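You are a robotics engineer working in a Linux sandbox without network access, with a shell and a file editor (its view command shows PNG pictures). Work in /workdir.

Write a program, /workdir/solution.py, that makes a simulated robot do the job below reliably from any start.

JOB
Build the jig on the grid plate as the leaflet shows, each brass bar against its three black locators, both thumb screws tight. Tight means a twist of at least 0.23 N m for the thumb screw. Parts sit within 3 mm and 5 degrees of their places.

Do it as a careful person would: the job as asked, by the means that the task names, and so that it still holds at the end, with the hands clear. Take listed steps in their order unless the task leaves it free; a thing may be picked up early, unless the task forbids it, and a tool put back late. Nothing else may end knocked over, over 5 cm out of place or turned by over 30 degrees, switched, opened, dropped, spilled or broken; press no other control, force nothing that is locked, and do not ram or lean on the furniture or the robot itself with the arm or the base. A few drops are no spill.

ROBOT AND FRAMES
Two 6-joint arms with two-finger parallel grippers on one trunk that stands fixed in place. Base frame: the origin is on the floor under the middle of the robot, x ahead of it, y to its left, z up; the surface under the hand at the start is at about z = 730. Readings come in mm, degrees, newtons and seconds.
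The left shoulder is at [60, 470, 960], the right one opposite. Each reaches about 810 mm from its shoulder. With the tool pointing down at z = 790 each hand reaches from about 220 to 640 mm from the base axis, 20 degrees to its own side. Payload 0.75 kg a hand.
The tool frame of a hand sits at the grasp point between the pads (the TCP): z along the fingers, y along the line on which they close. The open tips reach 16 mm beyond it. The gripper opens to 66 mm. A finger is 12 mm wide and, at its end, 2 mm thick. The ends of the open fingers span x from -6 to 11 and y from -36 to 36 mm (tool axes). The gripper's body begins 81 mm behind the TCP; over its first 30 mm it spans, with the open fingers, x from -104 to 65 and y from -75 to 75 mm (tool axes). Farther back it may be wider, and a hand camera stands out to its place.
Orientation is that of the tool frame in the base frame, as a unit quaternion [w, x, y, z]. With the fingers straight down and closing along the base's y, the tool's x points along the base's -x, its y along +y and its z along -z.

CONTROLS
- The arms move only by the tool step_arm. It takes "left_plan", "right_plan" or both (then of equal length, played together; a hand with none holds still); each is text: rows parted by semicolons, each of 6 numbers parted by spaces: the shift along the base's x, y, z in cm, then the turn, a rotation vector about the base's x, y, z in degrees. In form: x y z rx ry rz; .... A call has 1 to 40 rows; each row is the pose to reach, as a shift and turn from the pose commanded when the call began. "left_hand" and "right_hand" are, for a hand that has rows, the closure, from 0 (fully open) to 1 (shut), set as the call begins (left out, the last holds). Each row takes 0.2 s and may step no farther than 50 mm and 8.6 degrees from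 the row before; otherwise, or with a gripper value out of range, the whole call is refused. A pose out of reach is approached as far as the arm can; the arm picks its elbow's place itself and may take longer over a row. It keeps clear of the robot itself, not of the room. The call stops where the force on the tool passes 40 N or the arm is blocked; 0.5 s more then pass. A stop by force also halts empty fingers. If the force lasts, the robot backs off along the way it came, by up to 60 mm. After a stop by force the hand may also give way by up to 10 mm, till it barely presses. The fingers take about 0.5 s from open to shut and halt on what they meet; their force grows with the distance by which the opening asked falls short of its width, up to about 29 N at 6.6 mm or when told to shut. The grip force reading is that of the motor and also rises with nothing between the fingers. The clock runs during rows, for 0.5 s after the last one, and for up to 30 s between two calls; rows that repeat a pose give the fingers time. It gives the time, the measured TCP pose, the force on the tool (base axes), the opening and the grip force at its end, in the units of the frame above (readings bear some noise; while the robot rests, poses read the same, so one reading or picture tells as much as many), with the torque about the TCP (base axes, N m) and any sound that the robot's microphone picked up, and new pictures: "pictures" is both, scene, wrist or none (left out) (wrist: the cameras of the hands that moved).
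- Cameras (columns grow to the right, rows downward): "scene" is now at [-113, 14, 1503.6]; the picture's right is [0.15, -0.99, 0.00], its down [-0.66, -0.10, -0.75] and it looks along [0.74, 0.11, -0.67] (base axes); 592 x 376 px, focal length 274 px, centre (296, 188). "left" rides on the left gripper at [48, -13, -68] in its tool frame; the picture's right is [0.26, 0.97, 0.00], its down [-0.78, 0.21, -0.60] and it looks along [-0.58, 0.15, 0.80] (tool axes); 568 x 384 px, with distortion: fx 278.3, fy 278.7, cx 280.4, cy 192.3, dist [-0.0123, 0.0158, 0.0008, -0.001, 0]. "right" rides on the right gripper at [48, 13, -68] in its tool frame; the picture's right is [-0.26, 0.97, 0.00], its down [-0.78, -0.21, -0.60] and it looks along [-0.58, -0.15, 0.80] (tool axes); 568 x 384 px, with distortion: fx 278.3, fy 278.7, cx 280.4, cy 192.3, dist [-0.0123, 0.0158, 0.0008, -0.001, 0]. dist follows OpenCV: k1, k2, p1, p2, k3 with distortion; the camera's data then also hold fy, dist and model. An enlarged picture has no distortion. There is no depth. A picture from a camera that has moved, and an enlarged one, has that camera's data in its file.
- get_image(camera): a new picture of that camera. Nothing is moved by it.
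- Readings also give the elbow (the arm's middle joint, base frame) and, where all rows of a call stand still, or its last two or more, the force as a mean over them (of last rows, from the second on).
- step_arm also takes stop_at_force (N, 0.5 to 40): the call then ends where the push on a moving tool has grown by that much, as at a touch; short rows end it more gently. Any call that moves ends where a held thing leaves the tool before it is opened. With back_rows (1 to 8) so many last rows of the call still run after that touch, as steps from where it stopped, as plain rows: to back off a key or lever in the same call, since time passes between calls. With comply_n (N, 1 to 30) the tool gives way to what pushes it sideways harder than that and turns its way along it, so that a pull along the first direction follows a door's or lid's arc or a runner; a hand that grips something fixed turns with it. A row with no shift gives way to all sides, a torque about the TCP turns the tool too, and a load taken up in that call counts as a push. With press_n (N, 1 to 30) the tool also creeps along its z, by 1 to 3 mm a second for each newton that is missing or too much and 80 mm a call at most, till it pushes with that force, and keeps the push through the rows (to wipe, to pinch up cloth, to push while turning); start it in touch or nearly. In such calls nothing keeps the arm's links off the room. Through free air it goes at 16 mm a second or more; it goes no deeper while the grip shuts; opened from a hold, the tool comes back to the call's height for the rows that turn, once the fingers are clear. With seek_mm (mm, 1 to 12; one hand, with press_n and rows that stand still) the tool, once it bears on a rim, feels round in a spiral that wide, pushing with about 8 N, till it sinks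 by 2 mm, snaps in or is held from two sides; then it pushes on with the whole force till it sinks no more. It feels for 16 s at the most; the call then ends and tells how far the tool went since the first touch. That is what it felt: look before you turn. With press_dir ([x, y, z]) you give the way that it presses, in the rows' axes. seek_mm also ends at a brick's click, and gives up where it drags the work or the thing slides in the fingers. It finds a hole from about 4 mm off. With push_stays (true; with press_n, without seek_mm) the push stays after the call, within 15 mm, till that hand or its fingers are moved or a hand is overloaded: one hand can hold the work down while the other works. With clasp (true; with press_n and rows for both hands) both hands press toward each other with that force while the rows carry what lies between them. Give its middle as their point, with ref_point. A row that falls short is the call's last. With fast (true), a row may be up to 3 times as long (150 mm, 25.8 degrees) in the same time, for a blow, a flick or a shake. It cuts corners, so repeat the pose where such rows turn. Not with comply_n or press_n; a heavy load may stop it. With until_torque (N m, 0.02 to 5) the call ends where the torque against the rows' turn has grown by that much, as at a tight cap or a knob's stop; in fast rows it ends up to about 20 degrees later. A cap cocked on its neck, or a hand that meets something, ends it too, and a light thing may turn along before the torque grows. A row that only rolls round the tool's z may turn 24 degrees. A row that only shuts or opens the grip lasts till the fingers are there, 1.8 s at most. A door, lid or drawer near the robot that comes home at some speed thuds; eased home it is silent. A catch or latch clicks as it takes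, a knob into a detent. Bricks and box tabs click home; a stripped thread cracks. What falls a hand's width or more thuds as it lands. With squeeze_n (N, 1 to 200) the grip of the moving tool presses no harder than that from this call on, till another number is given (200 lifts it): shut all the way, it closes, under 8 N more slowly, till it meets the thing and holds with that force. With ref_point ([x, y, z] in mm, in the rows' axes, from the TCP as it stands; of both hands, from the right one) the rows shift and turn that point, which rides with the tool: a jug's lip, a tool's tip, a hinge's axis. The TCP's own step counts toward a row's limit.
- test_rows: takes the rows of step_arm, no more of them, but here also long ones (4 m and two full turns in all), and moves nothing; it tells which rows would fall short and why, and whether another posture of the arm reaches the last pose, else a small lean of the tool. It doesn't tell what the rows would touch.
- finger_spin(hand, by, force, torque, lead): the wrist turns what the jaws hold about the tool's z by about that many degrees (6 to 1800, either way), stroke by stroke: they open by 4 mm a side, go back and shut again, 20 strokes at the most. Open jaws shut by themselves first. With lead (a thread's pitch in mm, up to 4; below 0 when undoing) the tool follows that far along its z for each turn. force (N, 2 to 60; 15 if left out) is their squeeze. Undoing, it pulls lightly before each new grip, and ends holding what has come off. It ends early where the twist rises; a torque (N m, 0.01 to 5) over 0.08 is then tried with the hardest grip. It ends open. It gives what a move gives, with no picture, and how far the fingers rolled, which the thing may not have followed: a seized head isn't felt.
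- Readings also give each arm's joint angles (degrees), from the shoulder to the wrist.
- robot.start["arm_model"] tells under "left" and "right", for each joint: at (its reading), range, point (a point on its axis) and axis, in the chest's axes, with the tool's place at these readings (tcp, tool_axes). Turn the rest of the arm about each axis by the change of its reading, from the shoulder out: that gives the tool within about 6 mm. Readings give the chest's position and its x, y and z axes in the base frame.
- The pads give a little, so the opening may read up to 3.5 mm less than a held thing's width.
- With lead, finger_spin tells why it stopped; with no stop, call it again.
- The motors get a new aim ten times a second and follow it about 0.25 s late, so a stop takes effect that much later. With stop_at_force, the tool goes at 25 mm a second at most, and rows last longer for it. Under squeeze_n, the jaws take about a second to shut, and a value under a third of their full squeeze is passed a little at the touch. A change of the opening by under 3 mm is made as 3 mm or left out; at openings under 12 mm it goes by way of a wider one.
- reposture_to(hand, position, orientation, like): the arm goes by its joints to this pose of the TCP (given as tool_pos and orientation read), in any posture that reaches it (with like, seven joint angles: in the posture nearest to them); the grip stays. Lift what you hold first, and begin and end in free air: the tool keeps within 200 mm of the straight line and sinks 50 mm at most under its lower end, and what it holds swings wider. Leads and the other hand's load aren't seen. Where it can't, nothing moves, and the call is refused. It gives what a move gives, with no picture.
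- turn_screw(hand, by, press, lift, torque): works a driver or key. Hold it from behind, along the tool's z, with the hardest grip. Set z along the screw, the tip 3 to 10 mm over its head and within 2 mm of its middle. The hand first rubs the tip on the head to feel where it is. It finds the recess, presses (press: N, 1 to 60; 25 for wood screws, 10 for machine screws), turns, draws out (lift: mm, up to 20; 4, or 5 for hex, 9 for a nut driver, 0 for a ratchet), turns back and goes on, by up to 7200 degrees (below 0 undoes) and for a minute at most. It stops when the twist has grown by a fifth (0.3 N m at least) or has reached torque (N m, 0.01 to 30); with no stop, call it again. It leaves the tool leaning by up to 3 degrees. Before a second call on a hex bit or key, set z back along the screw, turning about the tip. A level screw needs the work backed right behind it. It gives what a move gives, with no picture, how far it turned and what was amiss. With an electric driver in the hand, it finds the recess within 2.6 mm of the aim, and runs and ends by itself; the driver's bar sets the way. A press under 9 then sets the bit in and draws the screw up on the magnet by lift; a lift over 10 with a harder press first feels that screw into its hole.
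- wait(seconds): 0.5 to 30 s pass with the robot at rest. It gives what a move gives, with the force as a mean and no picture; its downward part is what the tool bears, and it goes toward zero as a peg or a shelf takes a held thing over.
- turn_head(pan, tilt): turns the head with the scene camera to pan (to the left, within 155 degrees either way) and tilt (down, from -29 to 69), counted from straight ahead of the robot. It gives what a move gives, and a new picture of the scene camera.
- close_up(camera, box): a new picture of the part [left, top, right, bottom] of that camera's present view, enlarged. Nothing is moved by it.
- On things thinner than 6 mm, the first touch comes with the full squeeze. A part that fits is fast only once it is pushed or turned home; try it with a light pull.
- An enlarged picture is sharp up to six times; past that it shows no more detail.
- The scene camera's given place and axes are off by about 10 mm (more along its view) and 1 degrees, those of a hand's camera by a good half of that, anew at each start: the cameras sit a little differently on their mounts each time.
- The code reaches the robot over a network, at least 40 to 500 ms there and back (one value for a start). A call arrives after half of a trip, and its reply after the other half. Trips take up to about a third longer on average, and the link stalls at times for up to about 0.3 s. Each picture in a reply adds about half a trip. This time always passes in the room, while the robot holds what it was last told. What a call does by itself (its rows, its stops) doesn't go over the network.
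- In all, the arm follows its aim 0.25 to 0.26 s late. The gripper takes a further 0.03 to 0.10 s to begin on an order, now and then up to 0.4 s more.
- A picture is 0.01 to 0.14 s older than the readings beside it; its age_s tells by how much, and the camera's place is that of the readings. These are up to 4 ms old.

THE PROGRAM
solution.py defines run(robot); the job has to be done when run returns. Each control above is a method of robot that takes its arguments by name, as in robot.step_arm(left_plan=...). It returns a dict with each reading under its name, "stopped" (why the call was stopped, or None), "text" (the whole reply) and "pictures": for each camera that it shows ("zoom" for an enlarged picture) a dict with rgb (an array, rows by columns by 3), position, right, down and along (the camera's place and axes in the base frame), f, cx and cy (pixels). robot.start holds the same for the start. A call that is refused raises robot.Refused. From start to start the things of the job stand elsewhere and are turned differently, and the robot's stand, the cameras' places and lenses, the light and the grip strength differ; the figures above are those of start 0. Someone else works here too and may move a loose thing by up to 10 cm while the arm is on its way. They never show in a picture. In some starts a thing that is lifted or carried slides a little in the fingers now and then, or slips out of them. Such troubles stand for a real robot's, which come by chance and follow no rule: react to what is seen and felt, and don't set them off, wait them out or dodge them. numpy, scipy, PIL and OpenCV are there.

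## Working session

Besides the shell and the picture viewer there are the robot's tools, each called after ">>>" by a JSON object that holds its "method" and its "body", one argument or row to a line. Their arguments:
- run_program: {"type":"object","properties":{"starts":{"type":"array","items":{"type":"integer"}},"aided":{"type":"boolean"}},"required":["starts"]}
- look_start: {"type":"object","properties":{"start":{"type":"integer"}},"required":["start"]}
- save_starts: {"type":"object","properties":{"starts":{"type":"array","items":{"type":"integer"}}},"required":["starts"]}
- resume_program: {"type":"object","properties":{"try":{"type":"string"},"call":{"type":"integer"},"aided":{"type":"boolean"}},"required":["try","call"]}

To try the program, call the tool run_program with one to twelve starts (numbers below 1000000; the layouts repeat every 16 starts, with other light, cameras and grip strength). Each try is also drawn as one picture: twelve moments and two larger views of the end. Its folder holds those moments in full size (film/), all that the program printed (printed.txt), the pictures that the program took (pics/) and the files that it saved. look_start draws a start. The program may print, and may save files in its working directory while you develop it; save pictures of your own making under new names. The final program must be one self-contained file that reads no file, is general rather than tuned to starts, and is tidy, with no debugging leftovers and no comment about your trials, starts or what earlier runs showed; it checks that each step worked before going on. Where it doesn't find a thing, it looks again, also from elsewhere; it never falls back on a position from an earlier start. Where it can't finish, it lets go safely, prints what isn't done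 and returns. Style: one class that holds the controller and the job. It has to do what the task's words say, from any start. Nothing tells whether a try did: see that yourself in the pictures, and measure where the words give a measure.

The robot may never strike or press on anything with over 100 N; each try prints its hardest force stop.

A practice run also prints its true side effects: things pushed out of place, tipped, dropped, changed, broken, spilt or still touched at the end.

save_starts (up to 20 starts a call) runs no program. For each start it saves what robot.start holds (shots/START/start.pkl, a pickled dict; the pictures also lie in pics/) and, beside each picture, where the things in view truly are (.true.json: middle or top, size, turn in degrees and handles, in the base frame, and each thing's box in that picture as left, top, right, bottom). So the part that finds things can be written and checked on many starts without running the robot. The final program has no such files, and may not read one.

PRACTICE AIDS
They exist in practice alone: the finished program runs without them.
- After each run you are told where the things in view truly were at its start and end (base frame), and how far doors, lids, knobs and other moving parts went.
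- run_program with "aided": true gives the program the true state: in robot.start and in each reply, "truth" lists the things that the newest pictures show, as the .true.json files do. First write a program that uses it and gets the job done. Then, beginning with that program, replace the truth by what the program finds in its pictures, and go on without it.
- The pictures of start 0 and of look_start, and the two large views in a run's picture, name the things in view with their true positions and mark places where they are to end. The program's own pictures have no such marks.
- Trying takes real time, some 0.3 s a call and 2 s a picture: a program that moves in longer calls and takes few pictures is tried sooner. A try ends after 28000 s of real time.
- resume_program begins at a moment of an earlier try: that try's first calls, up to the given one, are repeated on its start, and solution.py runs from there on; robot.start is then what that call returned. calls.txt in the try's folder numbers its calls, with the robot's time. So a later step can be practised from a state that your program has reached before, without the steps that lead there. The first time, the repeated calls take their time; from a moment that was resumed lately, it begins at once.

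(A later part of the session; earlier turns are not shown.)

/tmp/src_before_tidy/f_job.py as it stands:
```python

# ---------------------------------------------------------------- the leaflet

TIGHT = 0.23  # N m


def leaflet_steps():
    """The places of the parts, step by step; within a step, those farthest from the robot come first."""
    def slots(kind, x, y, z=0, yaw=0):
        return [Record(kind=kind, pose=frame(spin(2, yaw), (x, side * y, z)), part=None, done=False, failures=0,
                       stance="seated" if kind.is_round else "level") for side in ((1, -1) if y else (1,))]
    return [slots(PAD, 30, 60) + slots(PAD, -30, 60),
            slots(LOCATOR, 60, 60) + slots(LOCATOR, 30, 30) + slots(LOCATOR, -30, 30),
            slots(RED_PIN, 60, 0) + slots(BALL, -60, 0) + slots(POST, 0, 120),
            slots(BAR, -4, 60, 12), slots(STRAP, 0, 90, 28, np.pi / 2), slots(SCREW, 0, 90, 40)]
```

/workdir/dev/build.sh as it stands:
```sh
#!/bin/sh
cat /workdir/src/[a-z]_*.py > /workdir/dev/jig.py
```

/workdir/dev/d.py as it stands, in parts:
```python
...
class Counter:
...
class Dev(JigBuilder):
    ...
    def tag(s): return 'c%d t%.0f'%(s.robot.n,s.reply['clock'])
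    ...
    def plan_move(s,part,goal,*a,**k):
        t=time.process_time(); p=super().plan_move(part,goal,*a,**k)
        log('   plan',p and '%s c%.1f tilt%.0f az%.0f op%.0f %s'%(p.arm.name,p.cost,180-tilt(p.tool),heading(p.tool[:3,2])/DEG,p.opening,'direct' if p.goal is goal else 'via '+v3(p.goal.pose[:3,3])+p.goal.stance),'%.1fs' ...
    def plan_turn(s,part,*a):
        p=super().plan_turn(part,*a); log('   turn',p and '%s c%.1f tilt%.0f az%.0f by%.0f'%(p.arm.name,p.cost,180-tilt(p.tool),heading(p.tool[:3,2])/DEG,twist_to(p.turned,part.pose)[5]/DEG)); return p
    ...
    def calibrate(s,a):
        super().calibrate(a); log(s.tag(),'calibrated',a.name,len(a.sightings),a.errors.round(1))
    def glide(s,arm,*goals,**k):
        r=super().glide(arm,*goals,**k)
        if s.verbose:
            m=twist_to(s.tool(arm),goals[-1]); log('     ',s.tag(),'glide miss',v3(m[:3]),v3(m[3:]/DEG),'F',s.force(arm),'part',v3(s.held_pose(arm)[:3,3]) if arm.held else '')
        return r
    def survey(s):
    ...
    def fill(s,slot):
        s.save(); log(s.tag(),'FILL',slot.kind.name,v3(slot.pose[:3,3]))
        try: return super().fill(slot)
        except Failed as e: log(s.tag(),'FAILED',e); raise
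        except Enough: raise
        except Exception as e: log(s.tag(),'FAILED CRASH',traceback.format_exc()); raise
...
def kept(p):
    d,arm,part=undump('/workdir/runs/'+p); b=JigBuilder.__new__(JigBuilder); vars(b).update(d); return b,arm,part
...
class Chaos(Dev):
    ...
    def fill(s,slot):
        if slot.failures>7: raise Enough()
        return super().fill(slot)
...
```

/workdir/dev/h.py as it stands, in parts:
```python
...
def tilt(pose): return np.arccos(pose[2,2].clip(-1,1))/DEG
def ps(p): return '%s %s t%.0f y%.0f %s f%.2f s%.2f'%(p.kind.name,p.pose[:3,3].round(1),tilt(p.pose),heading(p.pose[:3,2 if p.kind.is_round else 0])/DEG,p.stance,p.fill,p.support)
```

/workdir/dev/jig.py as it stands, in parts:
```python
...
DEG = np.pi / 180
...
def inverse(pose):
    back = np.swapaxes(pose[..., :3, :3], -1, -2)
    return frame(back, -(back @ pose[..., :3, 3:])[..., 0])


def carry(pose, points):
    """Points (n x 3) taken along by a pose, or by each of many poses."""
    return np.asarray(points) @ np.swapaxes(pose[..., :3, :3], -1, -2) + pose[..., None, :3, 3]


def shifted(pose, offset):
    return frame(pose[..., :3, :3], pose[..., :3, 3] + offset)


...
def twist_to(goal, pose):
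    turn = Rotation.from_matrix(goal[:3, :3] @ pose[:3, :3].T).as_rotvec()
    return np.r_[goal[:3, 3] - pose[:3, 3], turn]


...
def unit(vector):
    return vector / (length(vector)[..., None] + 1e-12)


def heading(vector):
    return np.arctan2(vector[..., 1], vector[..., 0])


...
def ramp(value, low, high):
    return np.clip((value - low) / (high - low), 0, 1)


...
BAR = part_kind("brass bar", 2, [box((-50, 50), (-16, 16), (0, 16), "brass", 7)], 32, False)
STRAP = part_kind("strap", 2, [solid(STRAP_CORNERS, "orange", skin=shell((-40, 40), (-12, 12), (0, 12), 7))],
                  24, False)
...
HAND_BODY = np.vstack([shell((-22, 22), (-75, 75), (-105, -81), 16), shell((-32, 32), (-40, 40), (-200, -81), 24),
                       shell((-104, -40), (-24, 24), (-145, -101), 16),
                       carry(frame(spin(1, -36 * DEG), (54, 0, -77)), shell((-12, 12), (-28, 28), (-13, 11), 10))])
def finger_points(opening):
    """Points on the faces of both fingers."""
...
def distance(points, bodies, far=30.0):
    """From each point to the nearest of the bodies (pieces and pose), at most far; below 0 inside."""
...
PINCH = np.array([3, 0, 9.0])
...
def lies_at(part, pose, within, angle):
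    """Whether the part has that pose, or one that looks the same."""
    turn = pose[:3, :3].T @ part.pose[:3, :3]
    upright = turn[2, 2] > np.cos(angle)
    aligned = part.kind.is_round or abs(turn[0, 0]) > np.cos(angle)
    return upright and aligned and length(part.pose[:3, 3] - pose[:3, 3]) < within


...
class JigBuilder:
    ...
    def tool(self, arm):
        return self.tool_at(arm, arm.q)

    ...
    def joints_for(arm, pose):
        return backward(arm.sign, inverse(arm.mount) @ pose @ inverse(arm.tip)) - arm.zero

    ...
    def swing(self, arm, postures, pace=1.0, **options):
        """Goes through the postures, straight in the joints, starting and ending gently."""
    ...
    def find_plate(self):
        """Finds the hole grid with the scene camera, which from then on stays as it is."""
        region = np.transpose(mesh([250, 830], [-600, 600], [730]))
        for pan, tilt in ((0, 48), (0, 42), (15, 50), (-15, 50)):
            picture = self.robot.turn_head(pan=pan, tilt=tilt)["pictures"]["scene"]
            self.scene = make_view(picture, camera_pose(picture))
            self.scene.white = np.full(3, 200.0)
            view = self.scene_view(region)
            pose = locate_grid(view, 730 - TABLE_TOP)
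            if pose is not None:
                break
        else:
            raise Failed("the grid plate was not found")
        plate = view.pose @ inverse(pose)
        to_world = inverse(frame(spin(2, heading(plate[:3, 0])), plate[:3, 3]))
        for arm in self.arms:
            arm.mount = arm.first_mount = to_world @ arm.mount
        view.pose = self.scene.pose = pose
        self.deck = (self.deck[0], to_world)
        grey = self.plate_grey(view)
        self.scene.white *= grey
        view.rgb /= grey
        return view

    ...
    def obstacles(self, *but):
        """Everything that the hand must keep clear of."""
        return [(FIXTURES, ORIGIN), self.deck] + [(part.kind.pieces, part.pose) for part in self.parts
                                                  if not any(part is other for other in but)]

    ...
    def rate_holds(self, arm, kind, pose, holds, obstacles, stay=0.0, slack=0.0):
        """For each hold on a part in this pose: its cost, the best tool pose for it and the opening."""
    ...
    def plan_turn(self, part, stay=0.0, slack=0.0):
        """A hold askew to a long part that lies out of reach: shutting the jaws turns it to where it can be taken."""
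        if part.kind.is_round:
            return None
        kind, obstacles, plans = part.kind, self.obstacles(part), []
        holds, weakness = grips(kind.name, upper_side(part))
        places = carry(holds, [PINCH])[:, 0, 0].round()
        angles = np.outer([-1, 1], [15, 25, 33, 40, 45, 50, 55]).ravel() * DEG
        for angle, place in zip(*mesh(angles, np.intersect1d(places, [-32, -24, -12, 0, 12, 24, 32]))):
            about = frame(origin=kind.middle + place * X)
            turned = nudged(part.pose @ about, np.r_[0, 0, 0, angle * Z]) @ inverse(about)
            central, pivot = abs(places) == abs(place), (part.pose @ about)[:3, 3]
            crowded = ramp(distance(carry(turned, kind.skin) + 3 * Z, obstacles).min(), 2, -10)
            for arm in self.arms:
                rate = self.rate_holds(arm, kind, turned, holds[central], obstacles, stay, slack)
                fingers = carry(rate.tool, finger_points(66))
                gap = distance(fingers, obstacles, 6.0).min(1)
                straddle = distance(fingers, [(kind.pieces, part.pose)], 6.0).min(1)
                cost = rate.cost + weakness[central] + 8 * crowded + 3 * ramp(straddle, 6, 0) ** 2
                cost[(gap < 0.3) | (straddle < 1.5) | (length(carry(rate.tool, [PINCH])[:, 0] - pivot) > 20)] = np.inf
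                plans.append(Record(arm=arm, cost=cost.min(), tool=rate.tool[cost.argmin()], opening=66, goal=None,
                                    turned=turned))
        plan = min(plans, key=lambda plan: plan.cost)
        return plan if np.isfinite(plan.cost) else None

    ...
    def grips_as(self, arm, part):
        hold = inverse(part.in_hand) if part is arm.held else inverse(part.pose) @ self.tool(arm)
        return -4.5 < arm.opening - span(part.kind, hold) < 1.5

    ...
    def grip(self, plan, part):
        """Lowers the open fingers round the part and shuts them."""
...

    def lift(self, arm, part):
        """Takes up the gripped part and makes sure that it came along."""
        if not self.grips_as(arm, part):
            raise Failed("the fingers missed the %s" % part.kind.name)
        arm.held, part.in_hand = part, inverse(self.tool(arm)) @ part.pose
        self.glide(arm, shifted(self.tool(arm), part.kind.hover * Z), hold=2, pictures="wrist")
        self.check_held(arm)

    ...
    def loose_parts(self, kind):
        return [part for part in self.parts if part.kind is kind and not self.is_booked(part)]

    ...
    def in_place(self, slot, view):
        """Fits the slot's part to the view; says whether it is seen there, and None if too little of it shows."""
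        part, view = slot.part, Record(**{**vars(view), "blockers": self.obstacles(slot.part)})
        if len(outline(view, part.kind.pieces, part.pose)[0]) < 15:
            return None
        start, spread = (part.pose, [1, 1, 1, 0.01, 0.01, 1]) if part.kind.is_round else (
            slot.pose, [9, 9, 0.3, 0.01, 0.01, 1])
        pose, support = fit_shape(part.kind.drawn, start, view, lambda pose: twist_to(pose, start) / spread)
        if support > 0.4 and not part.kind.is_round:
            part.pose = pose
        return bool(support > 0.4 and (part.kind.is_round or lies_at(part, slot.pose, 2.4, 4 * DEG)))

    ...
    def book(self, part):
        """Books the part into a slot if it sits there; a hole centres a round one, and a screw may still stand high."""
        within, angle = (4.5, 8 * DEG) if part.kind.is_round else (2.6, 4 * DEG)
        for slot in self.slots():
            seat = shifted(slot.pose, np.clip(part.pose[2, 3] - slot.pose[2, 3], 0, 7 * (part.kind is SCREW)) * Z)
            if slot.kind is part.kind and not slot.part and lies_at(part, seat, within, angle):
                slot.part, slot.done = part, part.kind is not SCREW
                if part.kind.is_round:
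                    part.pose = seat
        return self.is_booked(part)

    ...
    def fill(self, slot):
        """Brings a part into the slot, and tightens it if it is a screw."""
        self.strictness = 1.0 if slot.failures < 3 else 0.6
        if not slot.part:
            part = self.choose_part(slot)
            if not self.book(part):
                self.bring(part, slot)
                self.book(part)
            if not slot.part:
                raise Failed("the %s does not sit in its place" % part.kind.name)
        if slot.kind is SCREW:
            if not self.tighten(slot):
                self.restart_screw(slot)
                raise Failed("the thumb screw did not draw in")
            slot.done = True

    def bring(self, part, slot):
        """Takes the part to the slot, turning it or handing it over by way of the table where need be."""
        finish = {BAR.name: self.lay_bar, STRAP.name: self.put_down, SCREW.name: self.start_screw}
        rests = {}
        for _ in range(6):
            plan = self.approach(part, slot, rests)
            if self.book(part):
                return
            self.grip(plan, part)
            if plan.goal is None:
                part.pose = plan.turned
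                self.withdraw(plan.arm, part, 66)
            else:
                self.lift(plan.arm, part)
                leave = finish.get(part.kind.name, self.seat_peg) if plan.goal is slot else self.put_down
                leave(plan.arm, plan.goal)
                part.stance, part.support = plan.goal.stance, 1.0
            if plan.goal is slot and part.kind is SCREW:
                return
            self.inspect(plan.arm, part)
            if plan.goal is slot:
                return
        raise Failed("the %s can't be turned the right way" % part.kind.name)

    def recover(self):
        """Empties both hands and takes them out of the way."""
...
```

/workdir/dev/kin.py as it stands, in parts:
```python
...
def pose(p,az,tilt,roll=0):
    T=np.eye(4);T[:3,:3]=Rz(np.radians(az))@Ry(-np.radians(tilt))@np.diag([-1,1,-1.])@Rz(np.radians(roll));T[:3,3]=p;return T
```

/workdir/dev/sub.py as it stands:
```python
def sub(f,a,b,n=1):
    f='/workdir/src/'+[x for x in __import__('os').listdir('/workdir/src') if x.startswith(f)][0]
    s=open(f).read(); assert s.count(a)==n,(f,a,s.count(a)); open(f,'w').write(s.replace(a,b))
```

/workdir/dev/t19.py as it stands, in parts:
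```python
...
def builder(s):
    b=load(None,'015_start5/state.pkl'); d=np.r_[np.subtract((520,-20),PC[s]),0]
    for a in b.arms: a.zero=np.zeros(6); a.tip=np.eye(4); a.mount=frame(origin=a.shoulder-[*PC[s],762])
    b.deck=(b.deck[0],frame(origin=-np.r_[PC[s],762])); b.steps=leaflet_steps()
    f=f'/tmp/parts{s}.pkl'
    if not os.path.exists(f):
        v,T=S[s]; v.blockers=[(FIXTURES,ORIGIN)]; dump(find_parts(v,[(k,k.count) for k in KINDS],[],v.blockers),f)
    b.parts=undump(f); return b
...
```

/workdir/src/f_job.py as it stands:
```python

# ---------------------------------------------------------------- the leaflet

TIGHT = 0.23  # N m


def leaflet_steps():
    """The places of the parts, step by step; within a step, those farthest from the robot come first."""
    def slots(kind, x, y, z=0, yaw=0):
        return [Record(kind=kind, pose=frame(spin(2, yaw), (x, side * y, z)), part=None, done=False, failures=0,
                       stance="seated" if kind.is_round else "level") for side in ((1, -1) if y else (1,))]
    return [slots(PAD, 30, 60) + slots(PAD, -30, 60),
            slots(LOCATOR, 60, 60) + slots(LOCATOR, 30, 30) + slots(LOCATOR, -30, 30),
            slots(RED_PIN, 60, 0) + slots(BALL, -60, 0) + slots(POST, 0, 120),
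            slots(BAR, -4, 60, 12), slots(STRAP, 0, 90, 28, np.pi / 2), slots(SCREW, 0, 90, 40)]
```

View /workdir/pics/a.png

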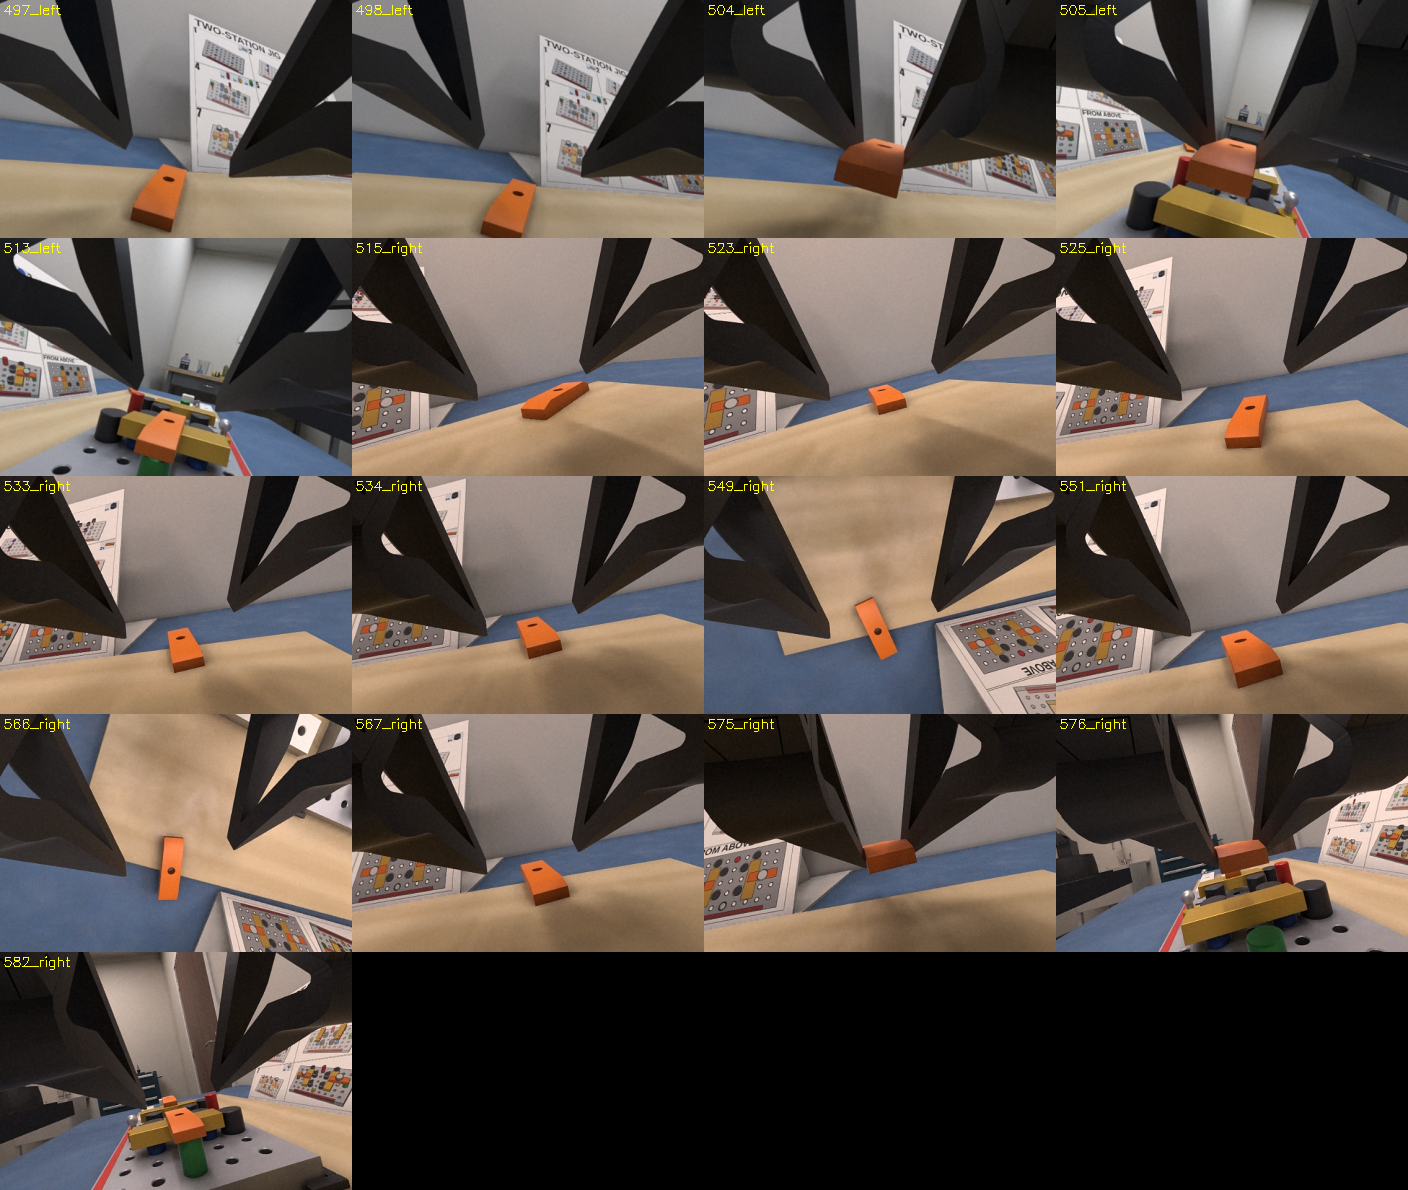

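```bash
cd /workdir && sed -n 290,345p runs/031_start7/log.txt | grep -v in_place | cut -c1-140; echo; grep -h -A7 "turn right\|turn left" runs/0{27,28,29,30}*/log.txt | grep -E "turn (l|r)|look (strap|brass)" | cut -c1-125 | head -60
```

```text
   c609 t1569 hand s0.51 w31.6 (-0.2 0.1 -0.4) 0.4deg
   c618 t1587 look brass bar [-3.3 60.3 12.4] t0 y-0 level f0.89 s0.83 d (-1.9 -0.2 0.5) 1.0s
c625 t1593 survey 4.0s 20
c625 t1593 FILL strap (0.0 90.0 28.0)
   plan left c2.2 tilt50 az-17 op42 direct 0.2s
   c626 t1605 look strap [194.1 279.4 -19.9] t0 y162 level f0.78 s0.74 d (-0.6 0.4 -0.1) 0.9s
   plan left c2.3 tilt50 az-17 op42 direct 0.2s
   c634 t1620 hand s0.54 w23.8 (2.4 1.1 -0.1) 1.5deg
   c635 t1622 DROP strap (189.1 282.6 12.8)
c637 t1626 FAILED the strap is not held well
c644 t1631 survey 4.5s 20
      strap [186.5 282.1 -19.9] t0 y163 level f0.90 s0.88
c644 t1631 FILL strap (0.0 90.0 28.0)
   c644 t1631 seek strap (186.5 282.1 -13.9)
   c645 t1643 look strap [186.  280.6 -19.4] t4 y163 askew f0.77 s0.86 d (-0.0 -0.0 -0.0) 0.9s
   plan left c2.4 tilt45 az-21 op42 direct 0.2s
   c646 t1650 look strap [186.3 282.2 -20.1] t1 y163 askew f0.85 s0.77 d (0.3 1.5 -0.7) 0.9s
   plan left c4.2 tilt45 az-18 op42 direct 0.2s
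   c651 t1662 hand s0.56 w23.8 (1.1 1.1 -0.3) 0.6deg
   c652 t1664 DROP strap (53.9 209.9 70.6)
c654 t1668 FAILED the strap is not held well
c661 t1672 survey 4.4s 20
      strap [ 59.  213.9  -7.7] t90 y130 askew f0.88 s0.93
c661 t1672 FILL strap (0.0 -90.0 28.0)
   plan None 0.1s
   turn right c5.0 tilt50 az-15 by50
   c662 t1687 look strap [ 165.3 -305.6  -20.4] t1 y114 level f0.82 s0.71 d (-1.6 0.3 -0.5) 0.8s
   plan None 0.1s
   turn right c6.4 tilt50 az-16 by50
   c667 t1701 look strap [ 176.4 -307.9  -20.7] t1 y-16 askew f0.78 s0.52 d (11.1 -2.4 -0.3) 2.9s
   plan right c3.7 tilt50 az-15 op42 direct 0.1s
   c668 t1706 look strap [ 175.3 -307.1  -20. ] t0 y164 level f0.75 s0.50 d (-1.1 0.9 0.7) 2.7s
   plan right c4.5 tilt50 az-16 op42 direct 0.1s
   c673 t1720 hand s0.43 w23.5 (0.5 0.7 -1.0) 2.2deg
   c674 t1725 DROP strap (5.0 -90.2 104.0)
c676 t1728 FAILED the strap is not held well
c683 t1732 survey 3.9s 20
      strap [  6.  -90.6  28.1] t0 y95 level f0.87 s0.85
c683 t1732 FILL strap (0.0 -90.0 28.0)
   c683 t1732 seek strap (6.0 -90.6 34.1)
   c684 t1745 look strap [  7.4 -90.3  28.1] t0 y95 level f0.79 s0.70 d (-1.0 7.9 -0.4) 0.9s
   plan right c1.6 tilt45 az95 op42 direct 0.2s
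   c686 t1757 look strap [  6.1 -89.2  28. ] t0 y95 level f0.75 s0.72 d (-1.3 1.0 -0.1) 1.0s
   plan right c2.2 tilt50 az95 op42 direct 0.2s
   c695 t1774 hand s0.45 w23.8 (0.3 0.4 -0.1) 1.0deg
   c696 t1778 hand s0.45 w23.8 (0.1 0.3 -0.1) 0.2deg
   c704 t1794 look strap [  1.2 -89.5  28. ] t1 y91 level f0.85 s0.74 d (-0.5 -0.2 -1.6) 0.9s
c704 t1794 FILL strap (0.0 90.0 28.0)

   turn left c0.8 tilt35 az-70 by33
   c358 t801 look brass bar [124.9 147.  -20.3] t0 y79 level f0.91 s0.95 d (21.6 4.6 -20.2) 0.5s
   turn left c9.3 tilt40 az-69 by33
   c359 t807 look brass bar [124.9 145.6 -19.8] t0 y78 level f-0.84 s0.36 d (-0.0 -1.4 0.5) 0.6s
   turn left c5.3 tilt40 az-69 by33
   c369 t828 look brass bar [125.  145.5 -20. ] t0 y79 level f-0.81 s0.35 d (0.2 -1.9 -0.0) 0.6s
   c379 t848 look brass bar [  90.7 -224.   -20.4] t0 y158 level f0.89 s0.70 d (0.3 -0.8 -1.1) 0.3s
   turn left c5.3 tilt40 az-69 by33
   c393 t885 look brass bar [125.2 145.5 -20. ] t0 y79 level f-0.85 s0.33 d (0.4 -1.8 -0.0) 0.5s
   turn left c5.3 tilt40 az-69 by33
   c403 t904 look brass bar [125.1 145.5 -20. ] t0 y79 level f-0.84 s0.38 d (0.5 -1.8 -0.0) 0.5s
   turn left c5.3 tilt40 az-69 by33
   c413 t925 look brass bar [125.2 145.5 -20. ] t0 y79 level f-0.83 s0.37 d (0.6 -1.8 -0.0) 0.5s
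   turn left c5.2 tilt40 az-69 by33
   c423 t945 look brass bar [125.1 145.6 -20. ] t0 y79 level f-0.83 s0.36 d (0.5 -1.8 -0.0) 0.5s
   turn left c5.2 tilt40 az-69 by33
   c433 t965 look brass bar [125.3 145.3 -20. ] t0 y78 level f-0.87 s0.36 d (0.8 -2.0 -0.0) 0.5s
   turn left c1.2 tilt50 az-56 by40
   c398 t835 look strap [165.  286.3 -20. ] t0 y84 level f0.84 s0.88 d (0.0 -0.9 -0.1) 0.2s
   turn left c2.4 tilt50 az-56 by40
   c404 t848 look strap [169.8 280.  -20. ] t0 y126 level f0.77 s0.72 d (4.8 -6.3 0.0) 0.5s
   c405 t850 look strap [169.3 280.4 -20. ] t0 y126 level f0.74 s0.61 d (-0.5 0.3 -0.0) 0.3s
   c417 t873 look strap [-1.  89.6 28. ] t0 y90 level f0.46 s0.66 d (-0.2 -0.6 -0.1) 0.3s
   turn right c3.7 tilt50 az-16 by50
   c525 t1262 look strap [ 165.9 -306.   -20. ] t0 y114 level f0.87 s0.75 d (-0.4 -0.4 -0.1) 0.3s
   turn right c5.0 tilt50 az-16 by50
   c532 t1277 look strap [ 199.  -313.4  -20. ] t0 y164 level f0.69 s0.33 d (33.0 -7.5 0.1) 0.4s
   turn right c1.0 tilt35 az62 by-33
   c373 t768 look brass bar [ 134.1 -138.   -20. ] t0 y95 level f0.87 s0.85 d (-0.4 0.1 -0.1) 0.5s
   turn right c2.3 tilt40 az62 by-33
   c379 t782 look brass bar [ 138.4 -133.8  -20.1] t0 y62 level f0.73 s0.67 d (4.4 4.3 -0.0) 0.4s
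   c380 t784 look brass bar [ 138.3 -133.8  -20. ] t0 y62 level f0.78 s0.65 d (-0.1 -0.0 0.0) 0.3s
   c392 t809 look brass bar [ -3.4 -59.5  12. ] t1 y0 level f0.75 s0.80 d (-2.1 0.9 1.3) 0.4s
   turn left c5.5 tilt35 az-61 by40
   c337 t776 look brass bar [124.8 146.9 -19.9] t0 y78 level f0.90 s0.98 d (-0.5 -0.3 -0.0) 0.4s
   turn left c6.2 tilt35 az-62 by40
   c343 t791 look brass bar [140.9 138.5 -19.8] t1 y121 level f0.86 s0.95 d (7.9 -9.5 0.1) 0.5s
   c344 t796 look brass bar [141.  138.5 -20.3] t0 y121 level f0.62 s0.65 d (0.1 0.0 -0.5) 0.5s
   c358 t828 look brass bar [-4.  59.5 12. ] t1 y180 level f0.62 s0.82 d (-3.2 0.3 0.1) 0.7s
   turn left c0.9 tilt50 az-49 by40
   c430 t881 look strap [119.6 346.7 -20.1] t0 y91 level f0.81 s0.78 d (-0.7 -1.7 -0.2) 0.6s
   turn left c2.0 tilt50 az-49 by40
   c436 t894 look strap [124.1 342.  -20.1] t0 y130 level f0.79 s0.63 d (4.5 -4.6 0.0) 0.7s
   c437 t897 look strap [123.5 342.3 -20.1] t0 y130 level f0.81 s0.74 d (-0.5 0.3 -0.0) 0.5s
   c448 t918 look strap [ 3.7 87.8 28. ] t0 y88 level f0.78 s0.80 d (1.2 -1.3 -3.5) 0.5s
   turn right c3.3 tilt45 az62 by-15
   c398 t913 look strap [ 152.  -295.6  -20. ] t0 y77 level f0.86 s0.86 d (-1.0 -0.8 -0.1) 0.4s
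   c399 t916 look strap [ 152.8 -294.7  -19.9] t0 y77 level f0.80 s0.84 d (0.8 0.9 0.1) 0.3s
   turn right c3.4 tilt45 az62 by-15
   c400 t921 look strap [ 151.6 -295.8  -20. ] t0 y77 level f0.84 s0.86 d (-1.2 -1.0 -0.1) 0.4s
   c411 t944 look strap [  1.1 -91.4  28.1] t0 y90 level f0.67 s0.74 d (-0.1 -1.4 0.8) 0.3s
```

```bash
cd /workdir/dev && export OMP_NUM_THREADS=1 && cat > t60.py <<'E'
from t19 import *
from d import kept
def show(b,p):
    for sl in (0,1.5):
        t=b.plan_turn(p,0,sl)
        if t:
            loc=carry(inverse(t.turned)@t.tool,[PINCH])[0]; inw=np.sign((t.turned[:3,0])@(t.turned[:3,3]-t.arm.mount[:3,3]))
            print(ps(p),'sl',sl,'c%.1f'%t.cost,'by%.0f'%(twist_to(t.turned,p.pose)[5]/DEG),'place(out+) %.0f h %.1f'%(loc[0]*inw,loc[2]),'tilt%.0f az%.0f'%(180-tilt(t.tool),heading(t.tool[:3,2])/DEG),(b.joints_for(t.arm,t.tool)/DEG).round()); break
for s in (5,6,7,8,9,10,13,15):
    b=builder(s)
    for p in b.parts:
        if not p.kind.is_round and not b.plan_move(p,b.steps[3 if p.kind is BAR else 4][int(p.pose[1,3]<0)],{}): print(s,end=' '); show(b,p)
for f in ('031_start7/k0662_look.pkl','028_start7/k0525_look.pkl'):
    b,arm,part=kept(f); p=min((p for p in b.parts if p.kind is STRAP),key=lambda p:p.pose[1,3]); show(b,p)
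E
python t60.py
```

```text
5 strap [138.5 319.9 -20. ] t0 y72 level f0.90 s0.90 sl 0 c1.3 by40 place(out+) 0 h 12.0 tilt50 az-68 [   3.   60.   63.   63.   52. -105.]
6 strap [165.4 287.6 -20. ] t0 y84 level f0.91 s0.91 sl 0 c1.3 by40 place(out+) -0 h 12.0 tilt50 az-56 [  8.  61.  62.  65.  39. -96.]
7 strap [ 166.9 -305.5  -20. ] t0 y114 level f0.86 s0.89 sl 0 c7.1 by50 place(out+) -0 h 12.0 tilt55 az-16 [ 25.  69.  49. -67.  36.  89.]
8 brass bar [ 135.  -138.3  -20. ] t0 y95 level f0.85 s0.85 sl 0 c1.2 by-33 place(out+) -0 h 14.0 tilt45 az62 [ 19.  62.  56.  52.  38. -78.]
9 brass bar [125.6 147.2 -20. ] t0 y78 level f0.84 s0.87 sl 0 c3.7 by33 place(out+) -12 h 16.0 tilt45 az-69 [ 20.  65.  49.  50.  44. -79.]
10 strap [ 158.2 -305.8  -20. ] t0 y89 level f0.92 s0.91 sl 0 c2.2 by-45 place(out+) -12 h 12.0 tilt50 az44 [ -3.  64.  56.  62.  40. -90.]
13 strap [121.9 347.7 -20. ] t0 y91 level f0.93 s0.91 sl 0 c1.1 by40 place(out+) 0 h 12.0 tilt50 az-49 [  -3.   58.   68.   68.   41. -102.]
15 strap [ 179.  -322.7  -20. ] t0 y121 level f0.84 s0.87 sl 0 c4.2 by50 place(out+) -12 h 12.0 tilt50 az-9 [ 22.  67.  49. -54.  29.  72.]
strap [ 166.9 -305.9  -19.9] t0 y114 level f0.88 s0.90 sl 0 c5.0 by50 place(out+) 0 h 12.0 tilt50 az-15 [ 24.  68.  48. -55.  35.  82.]
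strap [ 166.3 -305.6  -20. ] t0 y114 level f0.89 s0.90 sl 0 c5.8 by50 place(out+) -12 h 12.0 tilt50 az-16 [ 25.  68.  47. -55.  36.  83.]
```

```bash
cd /workdir/dev && export OMP_NUM_THREADS=1 && cat > e.py <<'E'
from sub import sub
# one tolerance for long parts, and the hand's camera alone books them only right after it has placed them
sub('q','''        return bool(support > 0.4 and (part.kind.is_round or lies_at(part, slot.pose, 2.4, 4 * DEG)))''',
'''        return bool(support > 0.4 and (part.kind.is_round or lies_at(part, slot.pose, *leeway(slot))))''')
sub('q','''        """Books the part into a slot if it sits there; a hole centres a round one, and a screw may still stand high."""
        within, angle = (4.5, 8 * DEG) if part.kind.is_round else (2.6, 4 * DEG)
''','''        """Books the part into a slot if it sits there; a screw may still stand high."""
''')
sub('q','lies_at(part, seat, within, angle):','lies_at(part, seat, *leeway(slot)):')
sub('q','''            if not self.book(part):
                self.bring(part, slot)''','''            if not (part.kind.is_round and self.book(part)):
                self.bring(part, slot)''')
sub('q','''            if self.book(part):
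                return
            self.grip(plan, part)
            if plan.goal is None:
                part.pose = plan.turned
''','''            if part.kind.is_round and self.book(part):
                return
            self.grip(plan, part)
            if plan.goal is None:
                part.pose = plan.turned
                self.draw_nearer(plan.arm, part)
''')
open('/workdir/src/f_job.py','a').write('''

def leeway(slot):
    """By how much shift and turn a part may seem to miss the slot; a round one is centred by its hole."""
    return (4.5, 8 * DEG) if slot.kind.is_round else (min(2.3 + 0.1 * slot.failures, 3), 4 * DEG)
''')
sub('n','''            for arm in self.arms:
                rate = self.rate_holds(arm, kind, turned,''','''            overrun = ramp(abs(place) + 40 * abs(np.sin(angle)) - kind.skin[:, 0].max(), -8, 8)
            for arm in self.arms:
                rate = self.rate_holds(arm, kind, turned,''')
sub('n','weakness[central] + 8 * crowded + 3','weakness[central] + 8 * crowded + 4 * overrun + 3')
sub('o','''    def lift(self, arm, part):
''','''    def draw_nearer(self, arm, part):
        """If the jaws have the part, slides it toward the arm's shoulder as far as there is room."""
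        tool, moves = self.tool(arm), np.outer(np.arange(0, 41, 5), unit((arm.mount - part.pose)[:3, 3] * [1, 1, 0]))
        points = np.vstack([carry(part.pose, part.kind.skin), carry(tool, np.vstack([HAND_BODY, finger_points(66)]))])
        gaps = distance(points + 7 * Z + moves[:, None], self.obstacles(part)).min(1)
        move = moves[np.cumprod(gaps > min(gaps[0], 7) - 1).sum() - 1]
        if self.grips_as(arm, part):
            self.glide(arm, shifted(tool, move + Z), pace=0.25, hold=1)
            part.pose = shifted(part.pose, move)

    def lift(self, arm, part):
''')
E
python e.py && sh build.sh && python t60.py && cat >> d.py <<'E'
def far_parts(robot):
    """practice only: just the long parts that need a turn, laid on the bare plate"""
    b=Dev(Counter(robot)); b.verbose=False
    for a in b.arms: b.swing(a,[b.PARK])
    b.find_plate(); b.survey(); ready=[]
    for kind,step in ((BAR,3),(STRAP,4)):
        for slot in b.steps[step]:
            p=max(b.loose_parts(kind),key=lambda p:p.pose[1,3]*np.sign(slot.pose[1,3]),default=None)
            if p is None or p.pose[1,3]*slot.pose[1,3]<0 or b.plan_move(p,slot,{}): continue
            arm=b.arms[int(slot.pose[1,3]<0)]
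            if arm.name not in ready: b.calibrate(arm); ready.append(arm.name)
            slot.pose=shifted(slot.pose,-slot.pose[2,3]*Z); b.lay_bar=b.put_down; b.save=lambda:None; b.keep=lambda *a:None
            for k in range(4):
                try: b.fill(slot); break
                except Failed as e:
                    print(e); slot.failures+=1; b.recover(); b.survey()
                    if slot.part: break
    print(b.tag())
E
cat > ../solution.py <<'E'
import sys; sys.path.insert(0,'/workdir/dev')
from d import *
def run(robot): far_parts(robot)
E
```

```text
5 strap [138.5 319.9 -20. ] t0 y72 level f0.90 s0.90 sl 0 c1.3 by40 place(out+) 0 h 12.0 tilt50 az-68 [   3.   60.   63.   63.   52. -105.]
6 strap [165.4 287.6 -20. ] t0 y84 level f0.91 s0.91 sl 0 c1.3 by40 place(out+) -0 h 12.0 tilt50 az-56 [  8.  61.  62.  65.  39. -96.]
7 strap [ 166.9 -305.5  -20. ] t0 y114 level f0.86 s0.89 sl 0 c7.1 by50 place(out+) -0 h 12.0 tilt55 az-16 [ 25.  69.  49. -67.  36.  89.]
8 brass bar [ 135.  -138.3  -20. ] t0 y95 level f0.85 s0.85 sl 0 c1.2 by-33 place(out+) -0 h 14.0 tilt45 az62 [ 19.  62.  56.  52.  38. -78.]
9 brass bar [125.6 147.2 -20. ] t0 y78 level f0.84 s0.87 sl 0 c3.7 by33 place(out+) -12 h 16.0 tilt45 az-69 [ 20.  65.  49.  50.  44. -79.]
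10 strap [ 158.2 -305.8  -20. ] t0 y89 level f0.92 s0.91 sl 0 c2.3 by-45 place(out+) -0 h 12.0 tilt45 az44 [ -1.  64.  52.  51.  40. -78.]
13 strap [121.9 347.7 -20. ] t0 y91 level f0.93 s0.91 sl 0 c1.1 by40 place(out+) 0 h 12.0 tilt50 az-49 [  -3.   58.   68.   68.   41. -102.]
15 strap [ 179.  -322.7  -20. ] t0 y121 level f0.84 s0.87 sl 0 c4.8 by50 place(out+) 0 h 12.0 tilt50 az-9 [ 21.  67.  48. -53.  29.  69.]
strap [ 166.9 -305.9  -19.9] t0 y114 level f0.88 s0.90 sl 0 c5.0 by50 place(out+) 0 h 12.0 tilt50 az-15 [ 24.  68.  48. -55.  35.  82.]
strap [ 166.3 -305.6  -20. ] t0 y114 level f0.89 s0.90 sl 0 c5.8 by50 place(out+) -0 h 12.0 tilt50 az-16 [ 24.  68.  47. -55.  35.  82.]
```

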